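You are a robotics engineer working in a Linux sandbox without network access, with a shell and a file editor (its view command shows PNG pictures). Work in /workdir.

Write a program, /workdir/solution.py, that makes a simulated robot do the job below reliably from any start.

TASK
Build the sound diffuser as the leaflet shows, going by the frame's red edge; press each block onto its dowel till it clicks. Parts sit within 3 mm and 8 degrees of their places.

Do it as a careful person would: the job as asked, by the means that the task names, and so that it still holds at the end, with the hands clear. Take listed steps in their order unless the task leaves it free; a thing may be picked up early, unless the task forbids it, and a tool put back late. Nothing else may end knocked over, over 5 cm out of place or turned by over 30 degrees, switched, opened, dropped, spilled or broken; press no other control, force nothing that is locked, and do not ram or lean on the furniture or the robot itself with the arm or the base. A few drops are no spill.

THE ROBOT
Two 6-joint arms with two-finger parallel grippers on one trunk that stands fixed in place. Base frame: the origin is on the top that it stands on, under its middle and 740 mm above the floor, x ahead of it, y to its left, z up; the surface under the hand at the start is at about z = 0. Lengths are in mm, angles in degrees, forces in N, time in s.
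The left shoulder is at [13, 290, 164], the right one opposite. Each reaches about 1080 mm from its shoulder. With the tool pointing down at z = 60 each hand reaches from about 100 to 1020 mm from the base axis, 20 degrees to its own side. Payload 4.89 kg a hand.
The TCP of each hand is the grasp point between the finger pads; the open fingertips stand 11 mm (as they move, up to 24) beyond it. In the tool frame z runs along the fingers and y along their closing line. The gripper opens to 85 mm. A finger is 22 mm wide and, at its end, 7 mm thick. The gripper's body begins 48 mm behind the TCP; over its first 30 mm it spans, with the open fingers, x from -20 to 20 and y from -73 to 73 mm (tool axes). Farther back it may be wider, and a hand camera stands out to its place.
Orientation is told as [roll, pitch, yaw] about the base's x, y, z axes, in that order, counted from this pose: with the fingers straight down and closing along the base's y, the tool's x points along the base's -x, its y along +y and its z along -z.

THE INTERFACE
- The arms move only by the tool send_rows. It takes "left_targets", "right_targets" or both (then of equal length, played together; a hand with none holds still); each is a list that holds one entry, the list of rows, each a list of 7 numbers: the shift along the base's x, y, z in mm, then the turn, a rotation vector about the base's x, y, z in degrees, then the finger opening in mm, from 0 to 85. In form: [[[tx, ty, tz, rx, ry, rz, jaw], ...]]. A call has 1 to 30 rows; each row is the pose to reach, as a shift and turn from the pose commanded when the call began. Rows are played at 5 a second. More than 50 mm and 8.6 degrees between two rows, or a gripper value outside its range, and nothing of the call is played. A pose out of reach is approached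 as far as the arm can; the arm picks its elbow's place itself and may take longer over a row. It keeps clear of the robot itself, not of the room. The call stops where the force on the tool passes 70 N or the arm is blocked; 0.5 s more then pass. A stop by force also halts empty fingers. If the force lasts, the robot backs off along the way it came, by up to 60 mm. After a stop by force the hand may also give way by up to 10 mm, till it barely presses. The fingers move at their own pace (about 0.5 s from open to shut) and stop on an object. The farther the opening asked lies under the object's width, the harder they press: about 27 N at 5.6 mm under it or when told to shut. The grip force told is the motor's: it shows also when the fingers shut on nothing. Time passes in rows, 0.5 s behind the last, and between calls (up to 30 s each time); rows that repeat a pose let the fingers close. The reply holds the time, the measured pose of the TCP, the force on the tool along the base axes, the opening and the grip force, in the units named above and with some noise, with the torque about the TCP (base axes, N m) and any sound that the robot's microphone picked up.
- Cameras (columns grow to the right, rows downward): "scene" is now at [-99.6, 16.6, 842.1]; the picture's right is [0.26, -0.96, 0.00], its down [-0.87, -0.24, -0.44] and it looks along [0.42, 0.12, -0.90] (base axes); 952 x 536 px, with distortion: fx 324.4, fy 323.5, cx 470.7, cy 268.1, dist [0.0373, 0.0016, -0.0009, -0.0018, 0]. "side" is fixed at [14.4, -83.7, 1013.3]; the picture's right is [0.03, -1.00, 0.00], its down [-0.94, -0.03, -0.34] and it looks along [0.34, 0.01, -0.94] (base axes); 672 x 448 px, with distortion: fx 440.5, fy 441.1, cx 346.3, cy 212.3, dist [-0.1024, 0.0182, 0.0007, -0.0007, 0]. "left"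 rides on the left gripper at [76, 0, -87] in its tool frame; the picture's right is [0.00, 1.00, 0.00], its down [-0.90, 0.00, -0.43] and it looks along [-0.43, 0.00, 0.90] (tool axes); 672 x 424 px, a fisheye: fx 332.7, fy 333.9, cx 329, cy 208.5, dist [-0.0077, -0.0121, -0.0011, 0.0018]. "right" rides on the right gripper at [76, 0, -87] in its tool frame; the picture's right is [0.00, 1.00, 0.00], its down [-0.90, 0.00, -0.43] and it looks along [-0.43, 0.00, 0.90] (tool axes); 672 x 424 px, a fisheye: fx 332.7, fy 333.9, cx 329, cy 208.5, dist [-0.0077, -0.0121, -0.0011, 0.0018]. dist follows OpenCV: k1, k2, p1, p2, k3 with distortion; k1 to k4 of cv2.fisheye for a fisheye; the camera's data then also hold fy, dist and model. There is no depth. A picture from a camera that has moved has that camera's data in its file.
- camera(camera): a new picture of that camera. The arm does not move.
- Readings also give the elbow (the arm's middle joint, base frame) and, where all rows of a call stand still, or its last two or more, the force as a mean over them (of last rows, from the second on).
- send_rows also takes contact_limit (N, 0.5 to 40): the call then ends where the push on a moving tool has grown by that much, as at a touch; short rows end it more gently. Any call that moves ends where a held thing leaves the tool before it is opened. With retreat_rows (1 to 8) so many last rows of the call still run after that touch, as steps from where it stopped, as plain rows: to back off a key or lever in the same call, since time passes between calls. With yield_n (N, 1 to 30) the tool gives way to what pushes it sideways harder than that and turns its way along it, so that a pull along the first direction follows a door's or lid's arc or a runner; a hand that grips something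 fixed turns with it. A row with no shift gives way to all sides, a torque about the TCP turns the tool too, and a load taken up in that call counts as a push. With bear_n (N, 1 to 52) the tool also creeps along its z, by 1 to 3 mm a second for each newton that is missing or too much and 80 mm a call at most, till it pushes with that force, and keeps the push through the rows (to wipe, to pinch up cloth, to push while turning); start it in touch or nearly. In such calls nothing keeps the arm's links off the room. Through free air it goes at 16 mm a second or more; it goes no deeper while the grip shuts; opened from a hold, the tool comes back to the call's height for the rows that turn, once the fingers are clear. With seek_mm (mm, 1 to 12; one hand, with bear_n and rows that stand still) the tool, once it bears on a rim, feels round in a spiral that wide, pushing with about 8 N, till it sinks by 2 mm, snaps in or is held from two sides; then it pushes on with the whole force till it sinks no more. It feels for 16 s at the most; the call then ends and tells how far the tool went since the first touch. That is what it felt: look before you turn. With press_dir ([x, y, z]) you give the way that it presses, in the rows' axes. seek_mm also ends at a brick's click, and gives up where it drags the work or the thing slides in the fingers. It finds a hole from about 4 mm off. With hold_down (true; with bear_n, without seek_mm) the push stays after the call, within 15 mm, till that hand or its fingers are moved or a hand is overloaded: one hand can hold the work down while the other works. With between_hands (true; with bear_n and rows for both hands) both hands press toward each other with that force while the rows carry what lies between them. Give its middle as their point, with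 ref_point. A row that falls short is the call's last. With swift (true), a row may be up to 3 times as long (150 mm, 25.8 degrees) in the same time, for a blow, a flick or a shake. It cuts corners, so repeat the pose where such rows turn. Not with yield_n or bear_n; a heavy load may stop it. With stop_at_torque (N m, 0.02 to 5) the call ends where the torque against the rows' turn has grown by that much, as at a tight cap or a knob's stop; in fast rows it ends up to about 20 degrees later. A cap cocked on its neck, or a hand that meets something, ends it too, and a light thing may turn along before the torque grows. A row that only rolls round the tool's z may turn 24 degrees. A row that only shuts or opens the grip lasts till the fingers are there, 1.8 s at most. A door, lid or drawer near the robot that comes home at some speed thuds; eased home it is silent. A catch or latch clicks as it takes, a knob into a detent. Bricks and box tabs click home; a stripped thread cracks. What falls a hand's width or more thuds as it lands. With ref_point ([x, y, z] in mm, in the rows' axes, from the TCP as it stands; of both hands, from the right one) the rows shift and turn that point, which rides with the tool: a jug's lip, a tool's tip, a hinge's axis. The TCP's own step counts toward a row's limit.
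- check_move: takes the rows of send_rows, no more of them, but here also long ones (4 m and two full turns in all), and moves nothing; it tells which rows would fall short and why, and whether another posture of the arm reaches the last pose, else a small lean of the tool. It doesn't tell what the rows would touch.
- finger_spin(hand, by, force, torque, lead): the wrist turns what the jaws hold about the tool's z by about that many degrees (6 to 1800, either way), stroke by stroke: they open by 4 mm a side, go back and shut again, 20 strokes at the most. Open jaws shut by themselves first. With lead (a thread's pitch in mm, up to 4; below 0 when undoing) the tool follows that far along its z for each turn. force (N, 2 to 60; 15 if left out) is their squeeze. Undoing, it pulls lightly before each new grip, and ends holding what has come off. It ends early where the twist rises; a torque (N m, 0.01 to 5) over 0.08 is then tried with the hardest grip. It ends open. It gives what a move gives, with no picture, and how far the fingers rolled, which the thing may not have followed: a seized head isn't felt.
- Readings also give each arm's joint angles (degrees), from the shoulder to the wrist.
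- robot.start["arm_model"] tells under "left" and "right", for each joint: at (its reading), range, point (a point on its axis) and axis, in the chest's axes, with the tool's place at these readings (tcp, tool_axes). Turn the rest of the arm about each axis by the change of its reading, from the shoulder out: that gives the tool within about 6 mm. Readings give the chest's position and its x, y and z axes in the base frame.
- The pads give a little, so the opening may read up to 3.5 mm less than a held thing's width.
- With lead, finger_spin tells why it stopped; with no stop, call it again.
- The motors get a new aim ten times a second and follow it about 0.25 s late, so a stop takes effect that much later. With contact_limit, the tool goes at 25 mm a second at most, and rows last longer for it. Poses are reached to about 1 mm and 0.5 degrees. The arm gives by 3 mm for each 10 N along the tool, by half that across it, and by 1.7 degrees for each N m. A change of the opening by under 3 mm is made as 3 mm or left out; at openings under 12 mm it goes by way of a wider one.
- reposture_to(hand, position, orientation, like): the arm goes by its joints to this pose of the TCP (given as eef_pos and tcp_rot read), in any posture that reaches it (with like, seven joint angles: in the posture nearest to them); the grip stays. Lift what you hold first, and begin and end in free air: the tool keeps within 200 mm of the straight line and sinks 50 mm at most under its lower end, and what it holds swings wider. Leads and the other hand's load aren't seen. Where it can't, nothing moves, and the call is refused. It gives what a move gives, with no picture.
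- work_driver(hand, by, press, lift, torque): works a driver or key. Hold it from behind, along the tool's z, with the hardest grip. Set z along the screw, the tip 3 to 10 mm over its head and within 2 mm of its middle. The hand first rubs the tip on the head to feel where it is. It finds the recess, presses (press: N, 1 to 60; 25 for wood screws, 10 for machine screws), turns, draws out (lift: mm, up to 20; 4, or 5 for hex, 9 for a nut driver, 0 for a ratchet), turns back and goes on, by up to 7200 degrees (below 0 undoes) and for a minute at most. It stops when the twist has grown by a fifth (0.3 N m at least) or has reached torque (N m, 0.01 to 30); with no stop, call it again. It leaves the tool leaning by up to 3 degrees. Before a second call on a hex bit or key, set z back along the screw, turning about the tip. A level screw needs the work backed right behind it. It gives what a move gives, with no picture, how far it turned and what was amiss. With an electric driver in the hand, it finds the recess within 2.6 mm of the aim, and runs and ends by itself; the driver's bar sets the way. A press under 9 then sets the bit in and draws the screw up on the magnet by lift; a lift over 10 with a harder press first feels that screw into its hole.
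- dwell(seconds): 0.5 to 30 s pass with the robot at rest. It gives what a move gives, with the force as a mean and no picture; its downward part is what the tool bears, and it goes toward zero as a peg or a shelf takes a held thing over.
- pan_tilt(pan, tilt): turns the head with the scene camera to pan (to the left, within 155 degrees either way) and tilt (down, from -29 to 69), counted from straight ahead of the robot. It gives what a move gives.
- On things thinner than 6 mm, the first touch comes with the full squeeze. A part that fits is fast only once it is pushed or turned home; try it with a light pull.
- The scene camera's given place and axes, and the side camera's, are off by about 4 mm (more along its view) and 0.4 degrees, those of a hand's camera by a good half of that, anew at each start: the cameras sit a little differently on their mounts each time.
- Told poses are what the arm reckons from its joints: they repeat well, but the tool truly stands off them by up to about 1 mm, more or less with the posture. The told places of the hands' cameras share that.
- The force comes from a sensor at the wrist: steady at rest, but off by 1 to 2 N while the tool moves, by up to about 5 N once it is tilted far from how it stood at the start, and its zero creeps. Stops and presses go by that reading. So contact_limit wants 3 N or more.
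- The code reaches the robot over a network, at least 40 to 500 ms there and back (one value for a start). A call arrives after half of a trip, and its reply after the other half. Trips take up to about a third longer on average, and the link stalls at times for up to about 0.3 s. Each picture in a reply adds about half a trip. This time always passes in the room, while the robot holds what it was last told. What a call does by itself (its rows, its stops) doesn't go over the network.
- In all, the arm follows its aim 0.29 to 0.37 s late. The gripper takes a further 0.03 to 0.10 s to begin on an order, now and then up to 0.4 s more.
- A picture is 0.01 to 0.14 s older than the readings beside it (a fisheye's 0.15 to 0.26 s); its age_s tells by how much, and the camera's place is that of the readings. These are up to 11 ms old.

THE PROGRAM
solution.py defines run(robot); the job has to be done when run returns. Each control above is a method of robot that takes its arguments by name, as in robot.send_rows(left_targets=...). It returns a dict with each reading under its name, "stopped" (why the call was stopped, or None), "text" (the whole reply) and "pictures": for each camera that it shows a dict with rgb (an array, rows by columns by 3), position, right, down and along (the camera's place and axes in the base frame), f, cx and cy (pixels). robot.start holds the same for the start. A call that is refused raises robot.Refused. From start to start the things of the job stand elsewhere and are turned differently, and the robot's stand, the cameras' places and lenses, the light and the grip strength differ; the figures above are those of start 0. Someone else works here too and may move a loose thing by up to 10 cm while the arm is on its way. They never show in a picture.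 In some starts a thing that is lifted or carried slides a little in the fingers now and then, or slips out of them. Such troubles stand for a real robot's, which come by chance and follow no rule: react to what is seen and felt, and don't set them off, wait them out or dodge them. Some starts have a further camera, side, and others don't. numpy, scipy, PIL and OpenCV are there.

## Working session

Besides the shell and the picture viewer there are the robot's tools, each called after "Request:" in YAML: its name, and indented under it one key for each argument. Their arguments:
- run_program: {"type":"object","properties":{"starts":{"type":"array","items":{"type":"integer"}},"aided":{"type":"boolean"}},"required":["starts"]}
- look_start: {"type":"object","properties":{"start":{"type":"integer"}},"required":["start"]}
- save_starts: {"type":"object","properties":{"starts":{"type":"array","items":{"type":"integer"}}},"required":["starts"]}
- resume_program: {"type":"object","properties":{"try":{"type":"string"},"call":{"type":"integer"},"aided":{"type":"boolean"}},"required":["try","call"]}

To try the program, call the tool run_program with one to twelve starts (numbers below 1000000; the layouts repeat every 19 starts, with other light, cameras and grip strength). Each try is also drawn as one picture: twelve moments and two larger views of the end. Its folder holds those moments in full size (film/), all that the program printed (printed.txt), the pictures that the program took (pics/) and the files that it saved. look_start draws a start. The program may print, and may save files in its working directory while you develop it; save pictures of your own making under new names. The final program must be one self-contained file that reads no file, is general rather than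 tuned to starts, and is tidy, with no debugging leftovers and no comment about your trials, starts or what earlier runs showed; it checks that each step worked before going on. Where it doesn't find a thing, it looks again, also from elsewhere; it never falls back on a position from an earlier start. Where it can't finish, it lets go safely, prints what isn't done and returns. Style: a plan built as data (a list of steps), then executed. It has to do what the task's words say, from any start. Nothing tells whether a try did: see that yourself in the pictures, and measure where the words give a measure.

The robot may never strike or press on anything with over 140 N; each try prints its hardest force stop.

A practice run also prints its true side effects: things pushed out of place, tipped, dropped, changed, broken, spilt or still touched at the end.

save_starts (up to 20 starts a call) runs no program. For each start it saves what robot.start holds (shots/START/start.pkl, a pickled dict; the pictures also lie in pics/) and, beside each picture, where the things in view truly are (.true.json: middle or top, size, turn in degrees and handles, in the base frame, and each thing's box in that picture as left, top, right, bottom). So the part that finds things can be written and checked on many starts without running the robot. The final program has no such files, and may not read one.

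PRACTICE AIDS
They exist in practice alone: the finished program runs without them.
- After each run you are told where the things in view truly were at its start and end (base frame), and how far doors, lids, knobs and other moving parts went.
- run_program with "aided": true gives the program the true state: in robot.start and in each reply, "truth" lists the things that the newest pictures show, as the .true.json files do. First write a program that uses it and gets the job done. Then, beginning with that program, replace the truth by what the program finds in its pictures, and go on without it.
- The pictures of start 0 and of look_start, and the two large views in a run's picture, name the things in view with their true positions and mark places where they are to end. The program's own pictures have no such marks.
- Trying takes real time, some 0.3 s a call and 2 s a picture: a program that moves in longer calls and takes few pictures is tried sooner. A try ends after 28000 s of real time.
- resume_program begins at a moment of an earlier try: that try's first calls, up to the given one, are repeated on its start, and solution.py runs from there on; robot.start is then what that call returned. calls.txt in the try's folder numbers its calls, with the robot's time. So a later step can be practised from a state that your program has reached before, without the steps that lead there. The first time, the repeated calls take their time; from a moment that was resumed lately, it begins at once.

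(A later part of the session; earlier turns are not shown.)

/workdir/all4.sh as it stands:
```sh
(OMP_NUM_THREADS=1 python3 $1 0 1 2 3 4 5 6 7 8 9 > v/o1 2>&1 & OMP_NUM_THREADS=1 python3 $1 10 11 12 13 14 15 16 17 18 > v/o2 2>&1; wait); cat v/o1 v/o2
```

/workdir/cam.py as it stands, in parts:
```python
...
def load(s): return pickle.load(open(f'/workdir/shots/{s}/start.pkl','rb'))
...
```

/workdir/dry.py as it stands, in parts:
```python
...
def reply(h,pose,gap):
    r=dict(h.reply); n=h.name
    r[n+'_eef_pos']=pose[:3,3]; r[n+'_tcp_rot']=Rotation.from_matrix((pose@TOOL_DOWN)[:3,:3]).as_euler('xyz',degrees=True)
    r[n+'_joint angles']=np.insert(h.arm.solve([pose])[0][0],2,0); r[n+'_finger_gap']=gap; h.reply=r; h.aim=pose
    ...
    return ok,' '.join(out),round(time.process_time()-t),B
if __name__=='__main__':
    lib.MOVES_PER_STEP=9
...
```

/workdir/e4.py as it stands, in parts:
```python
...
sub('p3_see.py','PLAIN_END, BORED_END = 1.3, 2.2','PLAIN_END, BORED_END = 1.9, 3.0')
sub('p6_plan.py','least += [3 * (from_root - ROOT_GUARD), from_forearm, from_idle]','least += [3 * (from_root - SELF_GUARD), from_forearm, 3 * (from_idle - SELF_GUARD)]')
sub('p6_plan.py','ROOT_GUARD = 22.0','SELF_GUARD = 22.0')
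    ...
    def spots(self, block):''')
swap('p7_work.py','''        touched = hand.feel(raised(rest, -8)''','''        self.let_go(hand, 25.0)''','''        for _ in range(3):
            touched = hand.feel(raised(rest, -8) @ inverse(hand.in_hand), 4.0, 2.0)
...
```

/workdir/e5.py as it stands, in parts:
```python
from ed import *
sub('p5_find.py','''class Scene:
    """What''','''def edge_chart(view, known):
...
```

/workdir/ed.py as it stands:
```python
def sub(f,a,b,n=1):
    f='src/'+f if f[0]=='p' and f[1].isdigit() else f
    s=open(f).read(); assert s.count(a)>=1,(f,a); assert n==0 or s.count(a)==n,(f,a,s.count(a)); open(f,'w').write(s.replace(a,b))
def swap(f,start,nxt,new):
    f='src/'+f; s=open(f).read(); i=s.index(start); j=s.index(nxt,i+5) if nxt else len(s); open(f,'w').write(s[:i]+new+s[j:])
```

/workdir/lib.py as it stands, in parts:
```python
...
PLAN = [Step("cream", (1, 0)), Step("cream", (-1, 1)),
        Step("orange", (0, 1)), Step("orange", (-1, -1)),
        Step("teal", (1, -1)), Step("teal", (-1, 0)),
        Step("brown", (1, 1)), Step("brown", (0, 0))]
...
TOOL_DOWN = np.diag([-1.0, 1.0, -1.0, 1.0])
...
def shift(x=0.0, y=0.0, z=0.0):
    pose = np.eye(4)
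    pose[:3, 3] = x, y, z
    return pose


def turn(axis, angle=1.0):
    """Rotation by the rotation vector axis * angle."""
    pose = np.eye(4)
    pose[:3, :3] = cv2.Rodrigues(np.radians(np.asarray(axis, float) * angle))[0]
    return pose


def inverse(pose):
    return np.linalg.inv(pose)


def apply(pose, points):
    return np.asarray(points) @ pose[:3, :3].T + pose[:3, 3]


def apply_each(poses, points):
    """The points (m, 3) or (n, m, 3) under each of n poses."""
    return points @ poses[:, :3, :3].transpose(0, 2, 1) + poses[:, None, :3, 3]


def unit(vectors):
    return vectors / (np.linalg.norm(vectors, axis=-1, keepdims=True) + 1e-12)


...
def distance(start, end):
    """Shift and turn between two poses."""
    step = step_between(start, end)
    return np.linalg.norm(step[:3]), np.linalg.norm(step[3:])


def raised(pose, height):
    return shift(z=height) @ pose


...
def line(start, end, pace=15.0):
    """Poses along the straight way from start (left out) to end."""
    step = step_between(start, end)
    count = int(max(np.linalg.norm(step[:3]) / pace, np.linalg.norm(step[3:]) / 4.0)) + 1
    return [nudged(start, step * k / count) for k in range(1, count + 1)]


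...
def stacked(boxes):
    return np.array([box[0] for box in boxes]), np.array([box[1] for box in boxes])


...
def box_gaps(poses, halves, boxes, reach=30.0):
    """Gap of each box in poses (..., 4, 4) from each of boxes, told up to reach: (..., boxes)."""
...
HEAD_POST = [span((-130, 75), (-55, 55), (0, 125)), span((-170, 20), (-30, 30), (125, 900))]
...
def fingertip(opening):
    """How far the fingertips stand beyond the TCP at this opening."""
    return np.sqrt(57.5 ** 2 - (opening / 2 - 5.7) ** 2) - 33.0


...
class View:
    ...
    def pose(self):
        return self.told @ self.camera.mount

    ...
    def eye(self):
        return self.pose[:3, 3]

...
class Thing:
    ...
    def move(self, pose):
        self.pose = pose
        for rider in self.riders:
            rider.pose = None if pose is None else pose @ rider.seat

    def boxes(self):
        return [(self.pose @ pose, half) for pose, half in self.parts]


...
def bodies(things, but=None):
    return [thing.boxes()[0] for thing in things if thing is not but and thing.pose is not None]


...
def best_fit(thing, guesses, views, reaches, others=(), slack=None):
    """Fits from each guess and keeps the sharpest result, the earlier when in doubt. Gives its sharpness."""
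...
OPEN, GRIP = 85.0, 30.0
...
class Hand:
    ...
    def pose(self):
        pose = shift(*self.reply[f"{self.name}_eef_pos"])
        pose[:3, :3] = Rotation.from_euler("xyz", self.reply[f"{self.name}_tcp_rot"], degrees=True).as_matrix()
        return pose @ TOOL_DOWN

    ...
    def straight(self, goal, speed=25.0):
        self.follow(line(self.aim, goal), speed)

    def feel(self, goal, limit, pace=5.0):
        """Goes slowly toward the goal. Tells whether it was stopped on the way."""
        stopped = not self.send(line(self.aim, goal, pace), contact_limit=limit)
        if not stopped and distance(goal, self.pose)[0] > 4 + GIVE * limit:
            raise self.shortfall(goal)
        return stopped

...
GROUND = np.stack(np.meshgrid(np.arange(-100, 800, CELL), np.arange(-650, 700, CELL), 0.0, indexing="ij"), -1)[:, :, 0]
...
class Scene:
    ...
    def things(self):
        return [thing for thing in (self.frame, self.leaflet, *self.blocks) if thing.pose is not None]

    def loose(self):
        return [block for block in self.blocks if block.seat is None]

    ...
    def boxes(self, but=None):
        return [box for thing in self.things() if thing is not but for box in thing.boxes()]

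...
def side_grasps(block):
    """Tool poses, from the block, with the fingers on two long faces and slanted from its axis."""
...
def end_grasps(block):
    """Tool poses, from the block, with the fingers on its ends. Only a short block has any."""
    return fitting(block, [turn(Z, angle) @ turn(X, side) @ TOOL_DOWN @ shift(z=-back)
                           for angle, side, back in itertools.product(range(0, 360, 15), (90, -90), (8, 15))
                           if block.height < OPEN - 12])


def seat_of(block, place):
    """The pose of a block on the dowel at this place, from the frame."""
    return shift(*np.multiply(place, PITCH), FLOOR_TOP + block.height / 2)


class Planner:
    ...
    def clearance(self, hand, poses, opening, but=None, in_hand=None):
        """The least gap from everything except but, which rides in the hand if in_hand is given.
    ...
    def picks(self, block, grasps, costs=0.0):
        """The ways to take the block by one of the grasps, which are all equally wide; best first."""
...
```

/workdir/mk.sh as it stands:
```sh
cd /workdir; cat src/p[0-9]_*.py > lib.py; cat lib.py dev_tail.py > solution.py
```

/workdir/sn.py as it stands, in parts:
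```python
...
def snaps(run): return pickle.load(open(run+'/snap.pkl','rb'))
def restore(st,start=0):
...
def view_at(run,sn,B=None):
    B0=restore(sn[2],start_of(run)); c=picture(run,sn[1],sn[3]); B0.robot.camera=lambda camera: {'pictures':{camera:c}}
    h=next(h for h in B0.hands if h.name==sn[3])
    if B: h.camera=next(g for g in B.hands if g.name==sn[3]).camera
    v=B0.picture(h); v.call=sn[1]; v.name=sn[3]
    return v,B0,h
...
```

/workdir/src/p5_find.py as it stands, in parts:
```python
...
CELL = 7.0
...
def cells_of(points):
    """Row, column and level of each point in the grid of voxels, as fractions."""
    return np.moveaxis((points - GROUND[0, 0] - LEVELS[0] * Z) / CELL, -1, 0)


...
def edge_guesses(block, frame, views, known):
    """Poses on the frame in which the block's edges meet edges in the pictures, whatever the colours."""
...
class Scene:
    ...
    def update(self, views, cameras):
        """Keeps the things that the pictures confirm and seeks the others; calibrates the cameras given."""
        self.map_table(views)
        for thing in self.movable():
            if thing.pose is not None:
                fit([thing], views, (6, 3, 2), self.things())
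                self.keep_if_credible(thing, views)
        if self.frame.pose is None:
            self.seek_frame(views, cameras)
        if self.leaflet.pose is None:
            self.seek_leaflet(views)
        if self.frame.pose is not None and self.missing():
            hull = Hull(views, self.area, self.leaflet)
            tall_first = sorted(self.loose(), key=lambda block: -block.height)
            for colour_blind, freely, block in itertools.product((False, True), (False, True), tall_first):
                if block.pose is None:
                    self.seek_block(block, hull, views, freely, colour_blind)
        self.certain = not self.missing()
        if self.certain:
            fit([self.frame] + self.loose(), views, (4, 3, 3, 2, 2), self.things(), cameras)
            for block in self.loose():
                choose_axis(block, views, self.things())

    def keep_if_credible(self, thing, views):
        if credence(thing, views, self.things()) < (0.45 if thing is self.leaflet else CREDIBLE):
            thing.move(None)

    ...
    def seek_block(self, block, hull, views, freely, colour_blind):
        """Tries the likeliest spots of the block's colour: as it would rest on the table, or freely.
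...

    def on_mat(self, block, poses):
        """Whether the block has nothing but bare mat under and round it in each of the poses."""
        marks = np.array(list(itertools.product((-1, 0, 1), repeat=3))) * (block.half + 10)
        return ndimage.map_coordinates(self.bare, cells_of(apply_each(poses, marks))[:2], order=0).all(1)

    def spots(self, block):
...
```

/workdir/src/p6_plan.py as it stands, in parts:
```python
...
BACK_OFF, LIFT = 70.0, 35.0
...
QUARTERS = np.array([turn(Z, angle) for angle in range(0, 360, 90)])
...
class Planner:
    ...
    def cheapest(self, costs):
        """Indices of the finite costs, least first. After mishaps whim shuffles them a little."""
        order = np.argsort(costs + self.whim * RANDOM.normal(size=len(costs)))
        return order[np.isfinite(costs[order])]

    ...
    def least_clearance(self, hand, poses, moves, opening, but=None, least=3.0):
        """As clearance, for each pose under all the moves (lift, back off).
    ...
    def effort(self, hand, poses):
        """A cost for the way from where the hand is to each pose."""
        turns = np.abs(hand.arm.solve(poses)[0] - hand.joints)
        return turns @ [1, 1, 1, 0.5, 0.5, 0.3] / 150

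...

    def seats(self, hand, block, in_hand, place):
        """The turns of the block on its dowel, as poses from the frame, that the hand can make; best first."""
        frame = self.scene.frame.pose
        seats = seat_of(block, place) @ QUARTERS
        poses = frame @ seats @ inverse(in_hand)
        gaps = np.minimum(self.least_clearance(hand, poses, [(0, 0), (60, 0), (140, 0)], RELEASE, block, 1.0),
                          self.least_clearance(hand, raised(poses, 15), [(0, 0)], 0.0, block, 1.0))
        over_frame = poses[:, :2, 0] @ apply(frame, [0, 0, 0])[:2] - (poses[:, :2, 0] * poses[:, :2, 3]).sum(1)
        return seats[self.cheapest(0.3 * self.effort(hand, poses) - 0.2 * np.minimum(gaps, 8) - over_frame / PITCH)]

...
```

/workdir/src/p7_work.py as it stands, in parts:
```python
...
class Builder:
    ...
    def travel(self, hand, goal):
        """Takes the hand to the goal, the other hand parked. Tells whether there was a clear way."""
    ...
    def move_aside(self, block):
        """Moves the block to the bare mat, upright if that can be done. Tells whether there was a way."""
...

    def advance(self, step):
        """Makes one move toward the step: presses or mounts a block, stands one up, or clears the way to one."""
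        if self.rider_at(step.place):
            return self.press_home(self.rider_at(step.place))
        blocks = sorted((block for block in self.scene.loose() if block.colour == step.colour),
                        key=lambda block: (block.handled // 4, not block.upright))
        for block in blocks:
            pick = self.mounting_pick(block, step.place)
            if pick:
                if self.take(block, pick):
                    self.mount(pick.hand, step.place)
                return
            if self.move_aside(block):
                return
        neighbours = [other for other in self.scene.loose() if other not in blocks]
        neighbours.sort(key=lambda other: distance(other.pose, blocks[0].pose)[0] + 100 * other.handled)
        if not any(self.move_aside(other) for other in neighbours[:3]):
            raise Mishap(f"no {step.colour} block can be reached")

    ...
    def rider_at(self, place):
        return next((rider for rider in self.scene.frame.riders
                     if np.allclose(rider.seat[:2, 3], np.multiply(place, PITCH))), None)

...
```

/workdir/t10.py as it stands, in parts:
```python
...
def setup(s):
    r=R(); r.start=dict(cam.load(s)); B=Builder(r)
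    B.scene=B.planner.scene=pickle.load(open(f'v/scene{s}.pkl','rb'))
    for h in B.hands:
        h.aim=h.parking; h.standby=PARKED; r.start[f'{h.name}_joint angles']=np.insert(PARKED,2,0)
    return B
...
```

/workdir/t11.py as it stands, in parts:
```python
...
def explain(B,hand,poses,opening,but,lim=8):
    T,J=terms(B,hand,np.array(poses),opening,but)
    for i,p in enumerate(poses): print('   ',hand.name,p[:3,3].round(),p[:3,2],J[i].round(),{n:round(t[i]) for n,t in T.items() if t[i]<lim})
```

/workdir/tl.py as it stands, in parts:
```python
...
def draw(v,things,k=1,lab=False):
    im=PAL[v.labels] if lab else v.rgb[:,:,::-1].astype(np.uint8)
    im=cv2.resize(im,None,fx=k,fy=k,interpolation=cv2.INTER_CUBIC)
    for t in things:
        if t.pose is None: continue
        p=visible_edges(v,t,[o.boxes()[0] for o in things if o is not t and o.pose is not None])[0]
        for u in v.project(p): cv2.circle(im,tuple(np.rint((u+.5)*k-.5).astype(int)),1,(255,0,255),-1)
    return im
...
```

```bash
cd /workdir && cat > t25.py <<'E'
from sn import *
from t11 import terms,explain
run='runs/017_start12'
S=snaps(run)
s=[s for s in S if s[0]=='advance' and s[1]>=700][0]; print(s[1])
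B=restore(s[2],12); sc=B.scene
for t in sc.things(): print(t.name,t.pose[:3,3],t.pose[:3,2],t.pose[:3,0],getattr(t,'seat',None) is not None,getattr(t,'bore_known',''))
b=[b for b in sc.loose() if b.colour=='teal'][0]
G=side_grasps(b); P=b.pose@G; u=(P[:,2,2]<-.3)&(np.abs(P[:,2,1])<.75); P=P[u]; print(len(P))
for h in B.hands:
  for op in(45,55):
    g=B.planner.clearance(h,P,op,b); i=np.argsort(-g)[:4]; print(h.name,op,g[i]); explain(B,h,P[i],op,b)
P=[s for s in S if s[0]=='picture' and s[1]<=700][-12:]
ims=[draw(view_at(run,p,B)[0],sc.things()) for p in P]
cv2.imwrite('v/b.png',np.vstack([np.hstack([ims[a] for a in r]) for r in((3,4),(5,11))]))
E
python3 t25.py
```

```text
700
frame [342.73 100.35   0.15] [-0. -0.  1.] [-0.03  1.    0.  ] False 
leaflet [480.17 171.82   0.32] [ 0. -0.  1.] [ 1.    0.03 -0.  ] False 
cream block [341.37 146.33  35.16] [-0. -0.  1.] [-0.03  1.    0.  ] True True
cream block [298.07  53.03  35.11] [-0. -0.  1.] [-0.03  1.    0.  ] True True
orange block [296.72  99.    49.12] [-0. -0.  1.] [-0.03  1.    0.  ] True True
orange block [390.02  55.71  49.18] [-0. -0.  1.] [ 0.03 -1.   -0.  ] True True
teal block [315.56 -35.18  28.23] [-1.   -0.03  0.02] [-0.01 -0.24 -0.97] False True
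teal block [387.33 147.67  63.19] [-0. -0.  1.] [-1.   -0.03 -0.  ] True True
brown block [ 395.62 -105.98   30.39] [-0.54 -0.84  0.  ] [ 0.01 -0.   -1.  ] False False
brown block [323.39 400.37  27.97] [-1.    0.    0.01] [-0.01 -0.23 -0.97] False False
178
right 45 [6.12 6.12 4.03 4.03]
    right [270. -33.  44.] [ 0.7  -0.14 -0.7 ] [ 66.  22. 136. 171. 134.  53.] {'boards': 6, 'wrist-post': 7}
    right [270. -33.  44.] [ 0.7  -0.14 -0.7 ] [  66.   22.  136.  171.  134. -127.] {'boards': 6, 'wrist-post': 7}
    right [346. -29.  49.] [-0.01 -0.24 -0.97] [  43.   18.  115.  123.  100. -138.] {'hand': 4}
    right [346. -29.  49.] [-0.01 -0.24 -0.97] [ 43.  18. 115. 123. 100.  42.] {'hand': 4}
right 55 [3.45 3.45 2.73 2.73]
    right [270. -33.  44.] [ 0.7  -0.14 -0.7 ] [ 66.  22. 136. 171. 134.  53.] {'hand': 3, 'boards': 6, 'wrist-post': 7}
    right [270. -33.  44.] [ 0.7  -0.14 -0.7 ] [  66.   22.  136.  171.  134. -127.] {'hand': 3, 'boards': 6, 'wrist-post': 7}
    right [346. -31.  42.] [-0.01 -0.24 -0.97] [  43.   18.  116.  124.  100. -139.] {'hand': 3, 'boards': 6}
    right [346. -31.  42.] [-0.01 -0.24 -0.97] [ 43.  18. 116. 124. 100.  41.] {'hand': 3, 'boards': 6}
left 45 [4.03 4.03 4.03 4.03]
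    left [346. -29.  49.] [-0.01 -0.24 -0.97] [  38.   16.  124.  149.   79. -139.] {'hand': 4}
    left [346. -29.  49.] [-0.01 -0.24 -0.97] [ 38.  16. 124. 149.  79.  41.] {'hand': 4}
    left [346. -31.  42.] [-0.01 -0.24 -0.97] [ 38.  17. 124. 150.  79.  41.] {'hand': 4, 'boards': 6}
    left [346. -31.  42.] [-0.01 -0.24 -0.97] [  38.   17.  124.  150.   79. -139.] {'hand': 4, 'boards': 6}
left 55 [2.73 2.73 2.73 2.73]
    left [346. -31.  42.] [-0.01 -0.24 -0.97] [  38.   17.  124.  150.   79. -139.] {'hand': 3, 'boards': 6}
    left [346. -31.  42.] [-0.01 -0.24 -0.97] [ 38.  17. 124. 150.  79.  41.] {'hand': 3, 'boards': 6}
    left [346. -29.  49.] [-0.01 -0.24 -0.97] [ 38.  16. 124. 149.  79.  41.] {'hand': 3}
    left [346. -29.  49.] [-0.01 -0.24 -0.97] [  38.   16.  124.  149.   79. -139.] {'hand': 3}
```

View /workdir/v/b.png

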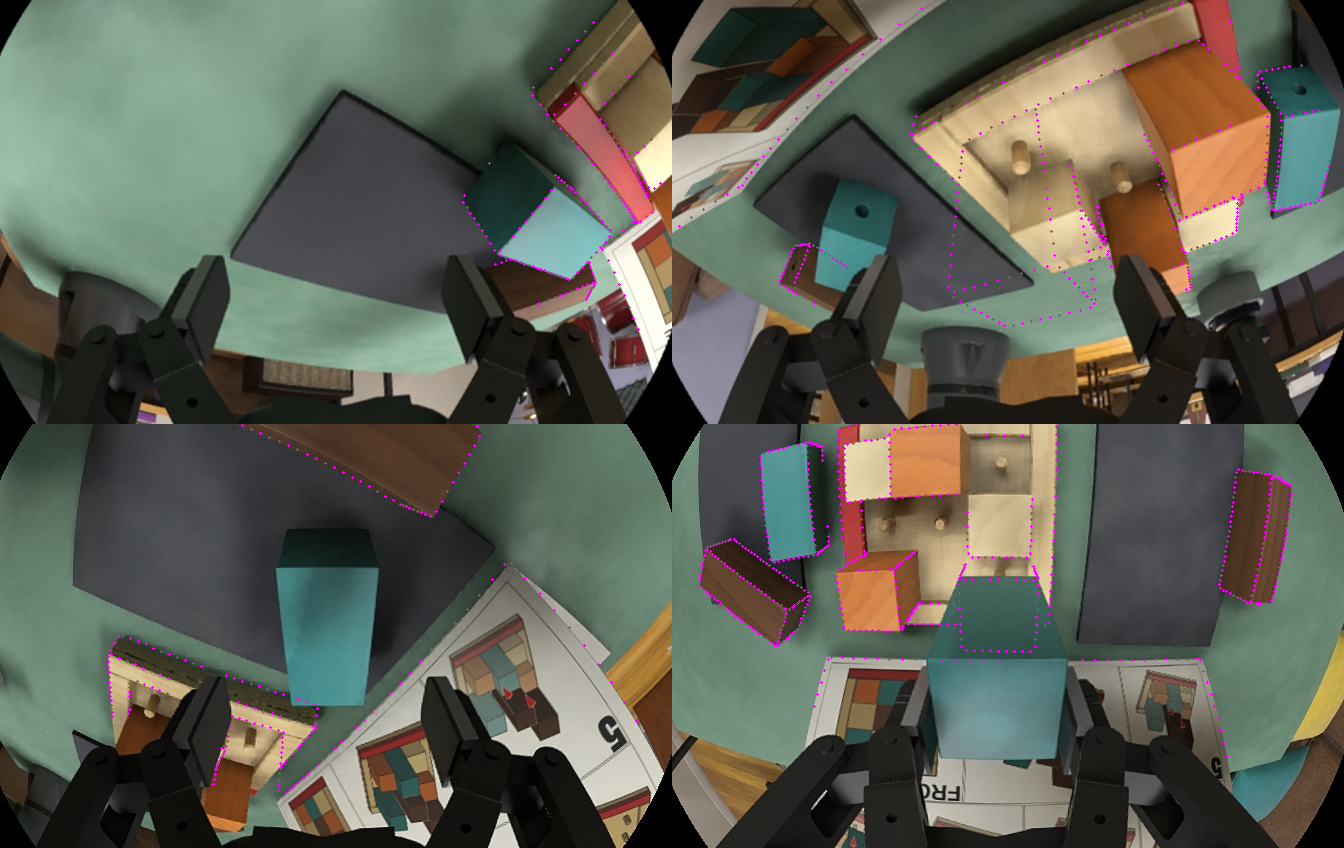

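```bash
cd /workdir && python3 - <<'E'
import json,glob
f=glob.glob('shots/12/pics/*scene*.true.json')[0]
d=json.load(open(f)); d=d if isinstance(d,list) else d.get('things',d)
for t in d: print({k:v for k,v in t.items() if k!='box'})
E
cat cam.py | head -40
```

```text
{'name': 'diffuser frame', 'centre': [342.0, 99.0, 18.0], 'size': [180.0, 180.0, 35.0], 'yaw': 2.0, 'tilt': 0, 'foot_top_z': [0.0, 35.0]}
{'name': 'cream diffuser block', 'centre': [191.0, 275.0, 25.0], 'size': [45.0, 45.0, 40.0], 'yaw': 28.0, 'tilt': 12, 'foot_top_z': [0.0, 51.0]}
{'name': 'cream diffuser block', 'centre': [407.0, -182.0, 28.0], 'size': [45.0, 45.0, 40.0], 'yaw': 137.0, 'tilt': 0, 'foot_top_z': [8.0, 48.0]}
{'name': 'orange diffuser block', 'centre': [412.0, 324.0, 31.0], 'size': [45.0, 45.0, 68.0], 'yaw': 19.0, 'tilt': 90, 'foot_top_z': [8.0, 53.0]}
{'name': 'orange diffuser block', 'centre': [198.0, -171.0, 31.0], 'size': [45.0, 45.0, 68.0], 'yaw': 142.0, 'tilt': 90, 'foot_top_z': [8.0, 53.0]}
{'name': 'teal diffuser block', 'centre': [335.0, 262.0, 56.0], 'size': [45.0, 45.0, 96.0], 'yaw': -86.0, 'tilt': 0, 'foot_top_z': [8.0, 104.0]}
{'name': 'teal diffuser block', 'centre': [285.0, -145.0, 31.0], 'size': [45.0, 45.0, 96.0], 'yaw': -114.0, 'tilt': 90, 'foot_top_z': [8.0, 53.0]}
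{'name': 'brown diffuser block', 'centre': [331.0, 360.0, 31.0], 'size': [45.0, 45.0, 124.0], 'yaw': 176.0, 'tilt': 90, 'foot_top_z': [8.0, 53.0]}
{'name': 'brown diffuser block', 'centre': [389.0, -94.0, 31.0], 'size': [45.0, 45.0, 124.0], 'yaw': 25.0, 'tilt': 90, 'foot_top_z': [8.0, 53.0]}
{'name': 'diffuser leaflet', 'centre': [573.0, 174.0, 133.0], 'size': [420.0, 193.0, 265.0], 'yaw': -88.0, 'tilt': 0, 'foot_top_z': [0.0, 265.0]}
{'name': 'first block board', 'centre': [330.0, 305.0, 4.0], 'size': [160.0, 250.0, 8.0], 'yaw': -90.0, 'tilt': 0, 'foot_top_z': [0.0, 8.0]}
{'name': 'second block board', 'centre': [298.0, -128.0, 4.0], 'size': [160.0, 250.0, 8.0], 'yaw': -92.0, 'tilt': 0, 'foot_top_z': [0.0, 8.0]}
import numpy as np,cv2,json,pickle,glob
def project(c,P):
    P=np.asarray(P,float); d=P-np.asarray(c['position'])
    x=d@np.asarray(c['right']);y=d@np.asarray(c['down']);z=d@np.asarray(c['along'])
    k=c['dist']
    if c['model']=='fisheye':
        r=np.hypot(x,y)+1e-9; t=np.arctan2(r,z); t2=t*t
        td=t*(1+t2*(k[0]+t2*(k[1]+t2*(k[2]+t2*k[3]))))
        u,v=x/r*td,y/r*td
    else:
        a,b=x/z,y/z;r2=a*a+b*b;g=1+r2*(k[0]+r2*(k[1]+r2*k[4]))
        u=a*g+2*k[2]*a*b+k[3]*(r2+2*a*a); v=b*g+k[2]*(r2+2*b*b)+2*k[3]*a*b
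    return np.stack([c['f']*u+c['cx'],c['fy']*v+c['cy']],-1)
def load(s): return pickle.load(open(f'/workdir/shots/{s}/start.pkl','rb'))
def truth(s):
    T={}
    for f in glob.glob(f'/workdir/shots/{s}/pics/*.true.json'):
        for t in json.load(open(f))['things']: T[(t['name'],tuple(t['centre']))]=t
    return list(T.values())
def loadpic(p):
    c=json.load(open(p[:-4]+'.json')); c['rgb']=cv2.imread(p)[:,:,::-1].copy()
    for k in('position','right','down','along','dist'): c[k]=np.array(c[k])
    return c
def warp(c,P):
    uv=project(c,P).astype(np.float32)
    return cv2.remap(c['rgb'],uv[...,0],uv[...,1],cv2.INTER_CUBIC)
def rays(c,uv):
    uv=np.asarray(uv,float); a=(uv[...,0]-c['cx'])/c['f']; b=(uv[...,1]-c['cy'])/c['fy']; k=c['dist']
    if c['model']=='fisheye':
        td=np.hypot(a,b)+1e-9; t=td.copy()
        for _ in range(8):
            t2=t*t; t=td/(1+t2*(k[0]+t2*(k[1]+t2*(k[2]+t2*k[3]))))
        x,y,z=a/td*np.sin(t),b/td*np.sin(t),np.cos(t)
    else:
        x,y=a.copy(),b.copy()
        for _ in range(12):
            r2=x*x+y*y;g=1+r2*(k[0]+r2*(k[1]+r2*k[4]))
            x,y=(a-2*k[2]*x*y-k[3]*(r2+2*x*x))/g,(b-k[2]*(r2+2*y*y)-2*k[3]*x*y)/g
        z=np.ones_like(x)
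    d=x[...,None]*c['right']+y[...,None]*c['down']+z[...,None]*c['along']
```

```bash
cd /workdir && cat > t26.py <<'E'
# random lying poses close to the frame, part-built
from dry import *
def state(s,k,seed):
    rng=np.random.default_rng(seed); B=setup(s); sc=B.scene; B.calibrated=True
    for h in B.hands: reply(h,h.parking,85)
    for b,st in zip(sc.blocks[:k],PLAN): b.seat=seat_of(b,st.place); sc.frame.riders.append(b); b.pressed=b.clicked=True
    sc.frame.move(sc.frame.pose); b=sc.blocks[k]
    if k%2==0: pass
    oth=stacked(sc.boxes(b)); fr=stacked(sc.frame.boxes()[:1])
    while 1:
        p=sc.frame.pose@shift(*rng.uniform(-180,180,2),24)@turn(Z,rng.choice([rng.uniform(0,360),rng.integers(4)*90+rng.normal()*6]))@turn(Y,90)
        if box_gaps(p[None],b.half,oth).min()>0.5 and box_gaps(p[None],b.half,fr).min()<22: break
    b.pose=p; b.bore_known=True
    return B,b
if __name__=='__main__':
  for s in map(int,sys.argv[1:]):
    out=[]
    for k in (1,3,4,5,6,7):
        B,b=state(s,k,s*10+k); r=B.planner.picks(b,side_grasps(b)) or B.planner.picks(b,end_grasps(b)) if k<4 else B.planner.picks(b,side_grasps(b))
        out.append('%d:%s'%(k,len(r)))
    print(s,*out,flush=True)
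E
sh all4.sh t26.py
```

```text
0 1:36 3:112 4:249 5:126 6:531 7:276
1 1:84 3:48 4:0 5:188 6:402 7:144
2 1:30 3:0 4:231 5:24 6:42 7:522
3 1:24 3:12 4:354 5:185 6:80 7:0
4 1:76 3:0 4:546 5:228 6:198 7:312
5 1:22 3:72 4:250 5:322 6:452 7:0
6 1:60 3:52 4:126 5:402 6:597 7:112
7 1:33 3:56 4:213 5:253 6:314 7:27
8 1:102 3:130 4:226 5:525 6:285 7:336
9 1:66 3:150 4:132 5:204 6:104 7:543
10 1:36 3:240 4:0 5:422 6:354 7:408
11 1:129 3:288 4:58 5:272 6:384 7:474
12 1:72 3:228 4:87 5:390 6:546 7:150
13 1:84 3:66 4:12 5:126 6:72 7:576
14 1:90 3:190 4:348 5:503 6:110 7:18
15 1:18 3:20 4:216 5:434 6:540 7:399
16 1:54 3:300 4:360 5:121 6:84 7:93
17 1:18 3:157 4:153 5:0 6:312 7:126
18 1:108 3:110 4:297 5:195 6:0 7:254
```

```bash
cd /workdir && cat > e6.py <<'E'
from ed import *
sub('p5_find.py','''                    self.seek_block(block, hull, views, freely, colour_blind)
''','''                    self.seek_block(block, hull, views, freely, colour_blind)
            for block in tall_first:
                if block.pose is None:
                    self.seek_on_frame(block, views)
''')
sub('p5_find.py','''    def on_mat(self''','''    def seek_on_frame(self, block, views):
        """A pale block that has fallen onto the pale frame shows only by its edges."""
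        others = self.things()
        guesses = [guess @ tip for guess in edge_guesses(block, self.frame, views, others)
                   for tip in (np.eye(4), turn(X, 90), turn(Y, 90))]
        best_fit(block, guesses, views, (3, 3, 2, 2), others)
        self.keep_if_credible(block, views)

    def bare_at(self, points):
        return ndimage.map_coordinates(self.bare, cells_of(points)[:2], order=0)

    def on_mat(self''')
sub('p5_find.py','''        return ndimage.map_coordinates(self.bare, cells_of(apply_each(poses, marks))[:2], order=0).all(1)
''','''        return self.bare_at(apply_each(poses, marks)).all(1)

    def can_slide(self, block, way):
        """Whether the block can slide by this shift without meeting a thing or the edge of a board."""
        poses = np.array([block.pose] + line(block.pose, shift(*way) @ block.pose, CELL))
        gaps = box_gaps(poses, block.half, stacked(self.boxes(but=block) + HEAD_POST))
        bare = self.bare_at(apply_each(poses, np.array(list(itertools.product((-1, 1), repeat=3))) * (block.half - 7)))
        return (gaps > np.minimum(gaps[0], 4) - 2).all() and not (bare[:-1] & ~bare[1:]).any()
''')
sub('p5_find.py','[:6]]','[:3]]')
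sub('p6_plan.py','''    def seats(self''','''    def shoves(self, block):
        """(hand, tool pose, shift) for pushes with the shut fingers that leave the block free to be gripped."""
        place = block.pose
        for length, axis, side in itertools.product((35, 70, 110), range(3), (1, -1)):
            way = unit(side * place[:3, axis] * [1, 1, 0])
            if abs(place[2, axis]) > 0.5 or not self.scene.can_slide(block, length * way):
                continue
            block.pose = shift(*length * way) @ place
            freed = len(self.picks(block, side_grasps(block))) > 20
            block.pose = place
            tip = shift(*place[:3, 3] - (block.half[axis] + 24) * way - 8 * Z)
            heading = turn(Z, np.degrees(np.arctan2(way[1], way[0])))
            poses = np.array([tip @ turn(way, lean) @ heading @ quarter @ TOOL_DOWN @ shift(z=-fingertip(0.0))
                              for lean in (0, 20, -20) for quarter in QUARTERS])
            for hand in self.hands if freed else []:
                gaps = np.min([self.least_clearance(hand, poses, [(0, 0), (LIFT, 0), (2 * LIFT, 0)], 0.0)]
                              + [self.clearance(hand, shift(*along * way) @ poses, 0.0, block)
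                                 for along in np.linspace(0, length + 13, 6)], 0)
                for index in self.cheapest(np.where(gaps > 3, self.effort(hand, poses) - 0.3 * gaps, np.inf)):
                    yield hand, poses[index], (length + 13) * way

    def seats(self''')
sub('p7_work.py','''    def advance(self, step):''','''    def shove(self, block):
        """Pushes a block that is too hemmed in to be gripped out into the open. Tells whether there was a way."""
        for hand, start, way in self.planner.shoves(block):
            hand.opening = 0.0
            if self.travel(hand, raised(start, 2 * LIFT)):
                self.scene.certain = False
                hand.failures.append(start)
                if not hand.feel(start, 6.0):
                    hand.feel(shift(*way) @ start, 6.0)
                    hand.straight(shift(*-8 * unit(way)) @ hand.aim)
                return True
            hand.opening = OPEN
        return False

    def advance(self, step):''')
sub('p7_work.py','''        neighbours = [other for other in self.scene.loose() if other not in blocks]
        neighbours.sort(key=lambda other: distance(other.pose, blocks[0].pose)[0] + 100 * other.handled)
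        if not any(self.move_aside(other) for other in neighbours[:3]):
''','''        gaps = {other: box_gaps(other.pose[None], other.half, stacked(bodies(blocks)), 999.0).min()
                for other in self.scene.loose() if other not in blocks}
        others = sorted(gaps, key=lambda other: gaps[other] + 100 * other.handled)[:3]
        if not (any(self.move_aside(other) for other in others if gaps[other] < 70)
                or any(map(self.shove, blocks)) or any(map(self.move_aside, others))):
''')
E
python3 e6.py; sh mk.sh; cat > t27.py <<'E'
from t26 import *
def run1(s,k,seed):
    B0,b0=state(s,k,seed)
    if len(B0.planner.picks(b0,side_grasps(b0)))>20: return
    def prep(B,rng):
        sc=B.scene
        for b,o in zip(sc.blocks,B0.scene.blocks):
            b.pose=o.pose; b.seat=o.seat
            if o.seat is not None: sc.frame.riders.append(b); b.pressed=b.clicked=True
        sc.bare=ndimage.binary_closing(sc.bare,iterations=1)
        sh=B.planner.shoves; last=[]
        def shoves(b):
            for r in sh(b): last[:]=r; yield r
        B.planner.shoves=shoves; so=B.shove
        def shove(b):
            r=so(b)
            if r: b.pose=shift(*last[2]-13*unit(last[2]))@b.pose; print('   shove',last[0].name,last[2].round())
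            return r
        B.shove=shove
        co=B.carry_out
        B.carry_out=lambda st: True if B.rider_at(st.place) else co(st)
    ok,txt,t,B=dry(s,0,prep)
    print(s,k,seed,ok,txt,t,(inverse(B0.scene.frame.pose)@b0.pose)[:2,3].round(),(inverse(B0.scene.frame.pose)@b0.pose)[:2,2].round(1),flush=True)
lib.MOVES_PER_STEP=7
for s in map(int,sys.argv[1:]):
    for k in (1,3,4,5,6,7): run1(s,k,s*10+k)
E
sh all4.sh t27.py
```

```text
0 1 1 True cr_ cr^ Cr or^ Ol ol^ Ol Tl tr^ Tl Bl bl^ Bl 18 [-28. 118.] [-1. -0.]
1 3 13 True ol_ ol^ Ol Tl tl^ Tl bl^ Bl br^ Bl 14 [121. -74.] [ 0.1 -1. ]
   shove right [  8. 123.  -0.]
1 4 14 True Tr ! tr^ Tl bl^ Bl br^ Bl 10 [119. -50.] [0. 1.]
2 1 21 True cr_ cr^ Cr ol_ ol^ Ol bl^ tr^ ol^ Ol Tl tl^ Tl Bl bl^ Bl 34 [-35. 114.] [-1.  0.]
2 3 23 False tr^ br^ tr^ tr^ bl^ tl^ bl^ 24 [-139. -133.] [-0.2 -1. ]
3 1 31 True cr_ cr^ Cr or_ or^ Or ol^ Ol Tl Tl bl^ Bl bl^ Bl 19 [128.  65.] [-0.4  0.9]
3 3 33 True ol_ ol^ Ol Tl Tl bl^ Bl bl^ Bl 11 [119. 111.] [-0.1  1. ]
The brown block for (0, 0): no brown block can be reached.
The brown block for (0, 0): no brown block can be reached.
The brown block for (0, 0): no brown block can be reached.
The brown block for (0, 0): no brown block can be reached.
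The brown block for (0, 0): no brown block can be reached.
The brown block for (0, 0): no brown block can be reached.
The brown block for (0, 0): no brown block can be reached.
3 7 37 False ! ! ! ! ! ! 5 [125.  72.] [0. 1.]
4 3 43 False tl^ tr^ br^ bl^ tr^ tr^ br^ 28 [-137.  -57.] [-1. -0.]
5 3 53 True ol_ ol^ Ol Tl tl^ Tl Bl bl^ Bl 8 [ 60. 115.] [-1. -0.]
   shove right [-82.  15.  -0.]
5 7 57 True ! br_ br^ Br 5 [ -27. -120.] [-1.   0.1]
10 1 101 True cr_ cr^ Cr or_ or^ Or ol_ ol^ Ol Tl tl^ Tl bl^ Bl bl^ Bl 63 [115.  60.] [-0.1  1. ]
10 4 104 False Tr br^ br^ br^ br^ br^ br^ br^ 20 [126. -34.] [0. 1.]
13 3 133 True ol_ ol^ Ol Tl tl^ Tl bl^ Bl bl^ Bl 20 [  66. -119.] [ 1. -0.]
13 4 134 True tl_ tl^ Tl tl^ Tl bl^ Bl bl^ Bl 14 [-161.  -81.] [-0.9  0.5]
14 7 147 True bl^ Bl 1 [  29. -135.] [1. 0.]
15 1 151 True cr_ cr^ Cr or^ Or ol_ ol^ Ol Tl tl^ Tl bl^ Bl bl^ Bl 37 [-75. 124.] [0.6 0.8]
15 3 153 True or_ or^ Or Tr tr^ Tr br^ Bl bl^ Bl 12 [123. -42.] [-0.2 -1. ]
16 1 161 True cl_ cl^ Cl ol^ Ol ol_ ol^ Ol Tl tl^ Tl bl^ Bl bl^ Bl 19 [-118.  105.] [0. 1.]
17 1 171 True cr^ Cr or^ Or ol_ ol^ Ol Tl tl^ Tr Br br^ Br 24 [-104. -106.] [0.6 0.8]
   shove right [-120.  -26.   -0.]
17 5 175 True ! tr_ tr^ Tr Br br^ Br 18 [ -23. -119.] [-1.   0.1]
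The brown block for (0, 0): no brown block can be reached.
The brown block for (0, 0): no brown block can be reached.
The brown block for (0, 0): no brown block can be reached.
The brown block for (0, 0): no brown block can be reached.
The brown block for (0, 0): no brown block can be reached.
The brown block for (0, 0): no brown block can be reached.
The brown block for (0, 0): no brown block can be reached.
18 6 186 False br^ Br ! ! ! ! ! ! 27 [-119.   36.] [ 0.1 -1. ]
```

```bash
cd /workdir && cat > t28.py <<'E'
from t26 import *
from t11 import explain
ims=[]
for s,k in((2,3),(4,3),(3,7),(10,4),(18,6)):
    B,b=state(s,k,s*10+k); sc=B.scene
    print(s,k,b.pose[:3,3].round(),b.pose[:3,2],'frame',sc.frame.pose[:2,3].round())
    for length,axis,side in itertools.product((35,70,110),range(3),(1,-1)):
        way=unit(side*b.pose[:3,axis]*[1,1,0])
        if abs(b.pose[2,axis])<.5 and sc.can_slide(b,length*way):
            p=b.pose; b.pose=shift(*length*way)@p; print('    ',(length*way).round(),len(B.planner.picks(b,side_grasps(b)))); b.pose=p
    im=cv2.resize((sc.bare*120+sc.area*60).astype(np.uint8),None,fx=3.5,fy=3.5,interpolation=0); im=cv2.cvtColor(im,cv2.COLOR_GRAY2BGR)
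    for t in sc.things():
        p,h=t.boxes()[0]; c=apply(p,np.array(list(itertools.product((-1,1),repeat=3)))*h); px=((c-GROUND[0,0])[:,1::-1]/2+1.5).astype(np.int32)
        cv2.polylines(im,[cv2.convexHull(px)],True,(0,0,255) if t is b else (255,255,0),1)
    ims.append(im[::-1,::-1][80:])
ims.append(ims[0]*0)
cv2.imwrite('v/b.png',np.vstack([np.hstack(ims[i:i+2]) for i in(0,2,4)]))
E
python3 t28.py
```

```text
2 3 [ 73. -27.  24.] [-0.28 -0.96 -0.  ] frame [223.  94.]
     [-10. -34.  -0.] 6
     [10. 34.  0.] 0
     [-19. -67.  -0.] 24
     [ -31. -106.   -0.] 45
4 3 [54. 31. 24.] [-1.    0.02  0.  ] frame [194.  81.]
     [ 1. 35. -0.] 0
     [ 2. 70. -0.] 0
     [  2. 110.  -0.] 216
3 7 [104.  17.  24.] [-0.34 -0.94 -0.  ] frame [246.  46.]
     [12. 33.  0.] 0
     [24. 66.  0.] 0
     [ 38. 103.   0.] 0
10 4 [447.   6.  24.] [ 0.02  1.   -0.  ] frame [321.  40.]
     [ 1. 35. -0.] 0
     [ -1. -35.   0.] 0
     [ 1. 70. -0.] 0
     [  2. 110.  -0.] 0
18 6 [213. 106.  24.] [ 0.06 -1.    0.  ] frame [333.  69.]
     [-35.  -2.   0.] 597
     [-70.  -4.   0.] 277
     [-110.   -7.    0.] 132
```

View /workdir/v/b.png

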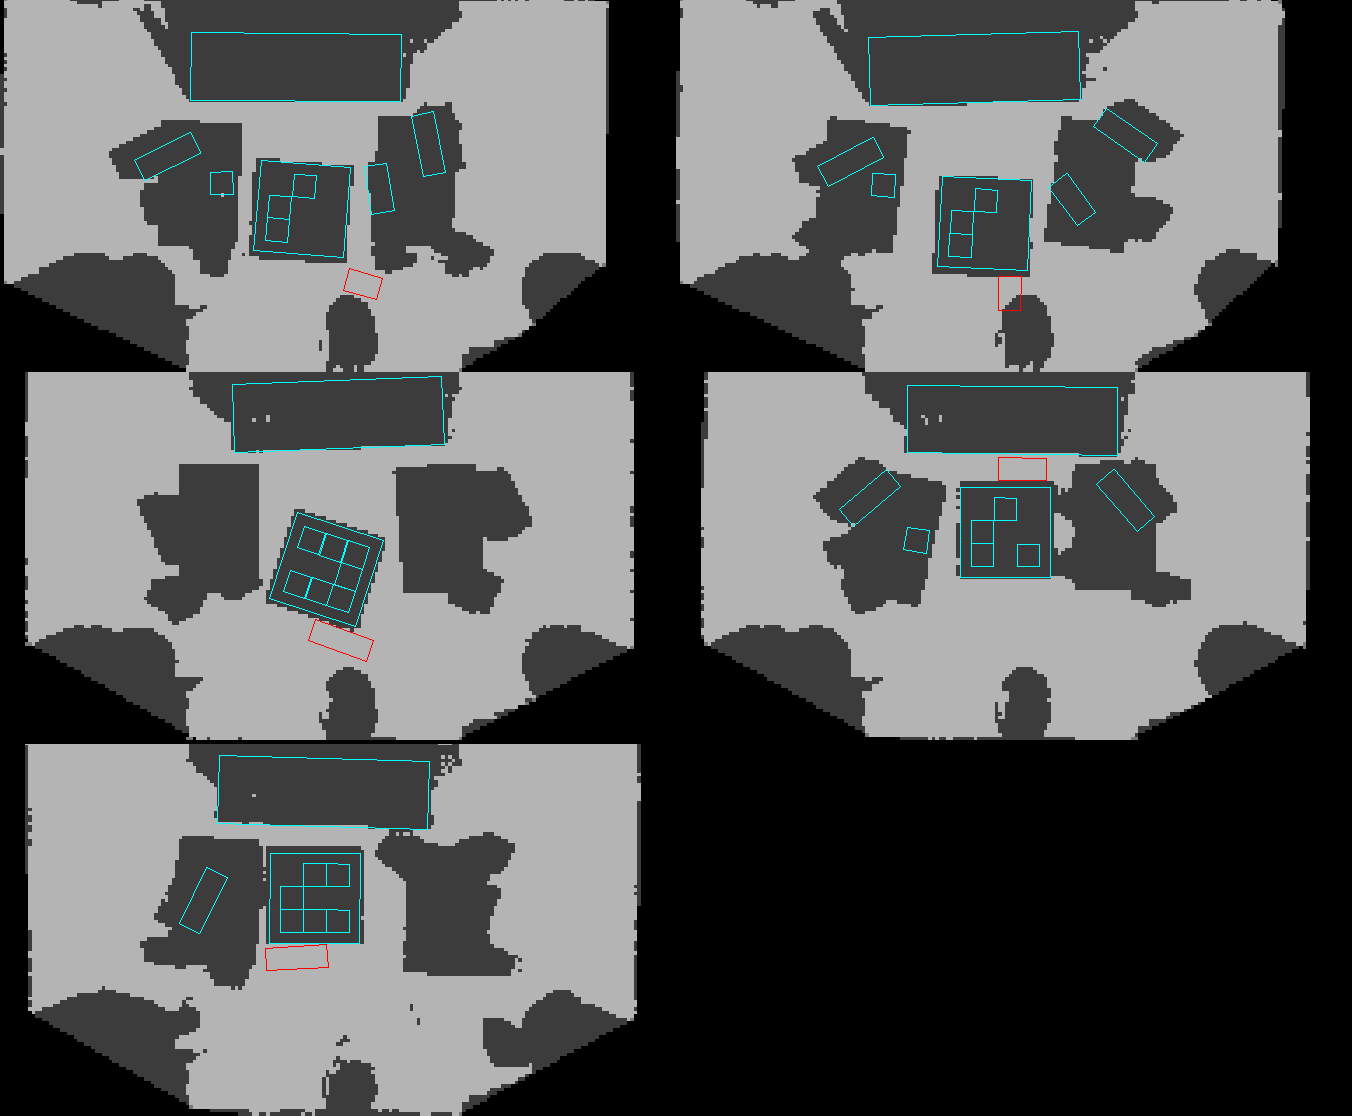

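```bash
cd /workdir && python3 - <<'E'
from ed import *
sub('p5_find.py','(block.half - 7)))','(block.half - 14)))')
sub('p6_plan.py','(35, 70, 110)','(35, 70, 110, 150)')
sub('p6_plan.py','side_grasps(block))) > 20','side_grasps(block))) > 10')
E
sh mk.sh; python3 t28.py; cat > t29.py <<'E'
from sn import *
run='runs/017_start12'
s=[s for s in snaps(run) if s[0]=='advance' and s[1]>=700][0]
B=restore(s[2],12); sc=B.scene
b=[b for b in sc.loose() if b.colour=='teal'][0]
for h,p,w in itertools.islice(B.planner.shoves(b),5): print(h.name,p[:3,3],p[:3,2],p[:3,0],w)
E
python3 t29.py; sed -n 690,704p runs/017_start12/calls.txt | cut -c1-100; cat x_tail.py | head -40
```

```text
2 3 [ 73. -27.  24.] [-0.28 -0.96 -0.  ] frame [223.  94.]
     [-10. -34.  -0.] 6
     [10. 34.  0.] 0
     [-19. -67.  -0.] 24
     [19. 67.  0.] 0
     [ -31. -106.   -0.] 45
4 3 [54. 31. 24.] [-1.    0.02  0.  ] frame [194.  81.]
     [ 1. 35. -0.] 0
     [ 2. 70. -0.] 0
     [  2. 110.  -0.] 216
3 7 [104.  17.  24.] [-0.34 -0.94 -0.  ] frame [246.  46.]
     [12. 33.  0.] 0
     [24. 66.  0.] 0
     [ 38. 103.   0.] 0
10 4 [447.   6.  24.] [ 0.02  1.   -0.  ] frame [321.  40.]
     [ 1. 35. -0.] 0
     [ -1. -35.   0.] 0
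     [ 1. 70. -0.] 0
     [  2. 110.  -0.] 0
18 6 [213. 106.  24.] [ 0.06 -1.    0.  ] frame [333.  69.]
     [-35.  -2.   0.] 597
     [-70.  -4.   0.] 277
     [-110.   -7.    0.] 132
right [387.23 -24.41  42.99] [ 0.01 -0.34 -0.94] [ 0.03 -0.94  0.34] [-47.97  -1.66   0.  ]
right [387.51 -32.69  44.45] [ 0.  0. -1.] [-1.   -0.03  0.  ] [-47.97  -1.66   0.  ]
right [387.51 -32.69  44.45] [ 0.  0. -1.] [1.   0.03 0.  ] [-47.97  -1.66   0.  ]
right [387.51 -32.69  44.45] [ 0.  0. -1.] [ 0.03 -1.    0.  ] [-47.97  -1.66   0.  ]
right [387.51 -32.69  44.45] [ 0.  0. -1.] [-0.03  1.    0.  ] [-47.97  -1.66   0.  ]
690 1538.7 s camera
691 1543.5 s send_rows
692 1543.5 s camera
693 1546.5 s send_rows
694 1547.8 s send_rows
695 1549.6 s send_rows
696 1550.9 s send_rows
697 1553.6 s send_rows
698 1555.9 s send_rows
699 1557.2 s send_rows
700 1558.8 s send_rows
701 1560.4 s send_rows
702 1562.6 s send_rows
703 1564.9 s send_rows
704 1566.8 s send_rows

import pickle
def run(robot):
    B=Builder(robot)
    for h in B.hands: B.empty(h); h.standby=h.joints
    for h in B.hands: B.park(h)
    h=B.hands[1]; rng=np.random.default_rng(1); out=[]
    while len(out)<420:
        r=rng.uniform(120,330); a=rng.uniform(-110,110)
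        tilt=rng.choice([0,0,15,30,45,60]); 
        end=shift(60+r*np.cos(np.radians(a)),420+r*np.sin(np.radians(a)),40)@turn(Z,rng.uniform(0,360))@turn(Y,tilt*rng.choice([-1,1]))@TOOL_DOWN
        col=np.array([raised(end,l) for l in np.arange(190,-1,-10)])
        J,sp=h.arm.solve(col)
        if sp[0]<0 or sp[10]<-3: continue
        root,fore,wrist,_=h.arm.balls(J); parts=stacked(hand_boxes(76))
        g=(point_gaps(apply_each(inverse(col),root[0]),parts)-root[1][:,None]-4).min((1,2))
        w=(np.linalg.norm(wrist[0][:,:,None]-root[0][:,None],axis=-1)-wrist[1][:,None]-root[1]-4).min((1,2))
        m=np.minimum(g,w)
        if m[sp>0].min()>25 or m.max()<0: continue
        top=h.arm.solve([raised(end,330)])[0][0]
        via=h.arm.poses(h.joints+np.linspace(0,1,10)[1:,None]*(top-h.joints))
        rows=[[*map(float,step_between(h.aim,p)),76.0] for p in [*via,*col]]
        try: t=robot.check_move(left_targets=[rows])['text']
        except robot.Refused as e: t='REFUSED '+str(e)
        out.append((col,t))
    pickle.dump(out,open('cm.pkl','wb'))
```

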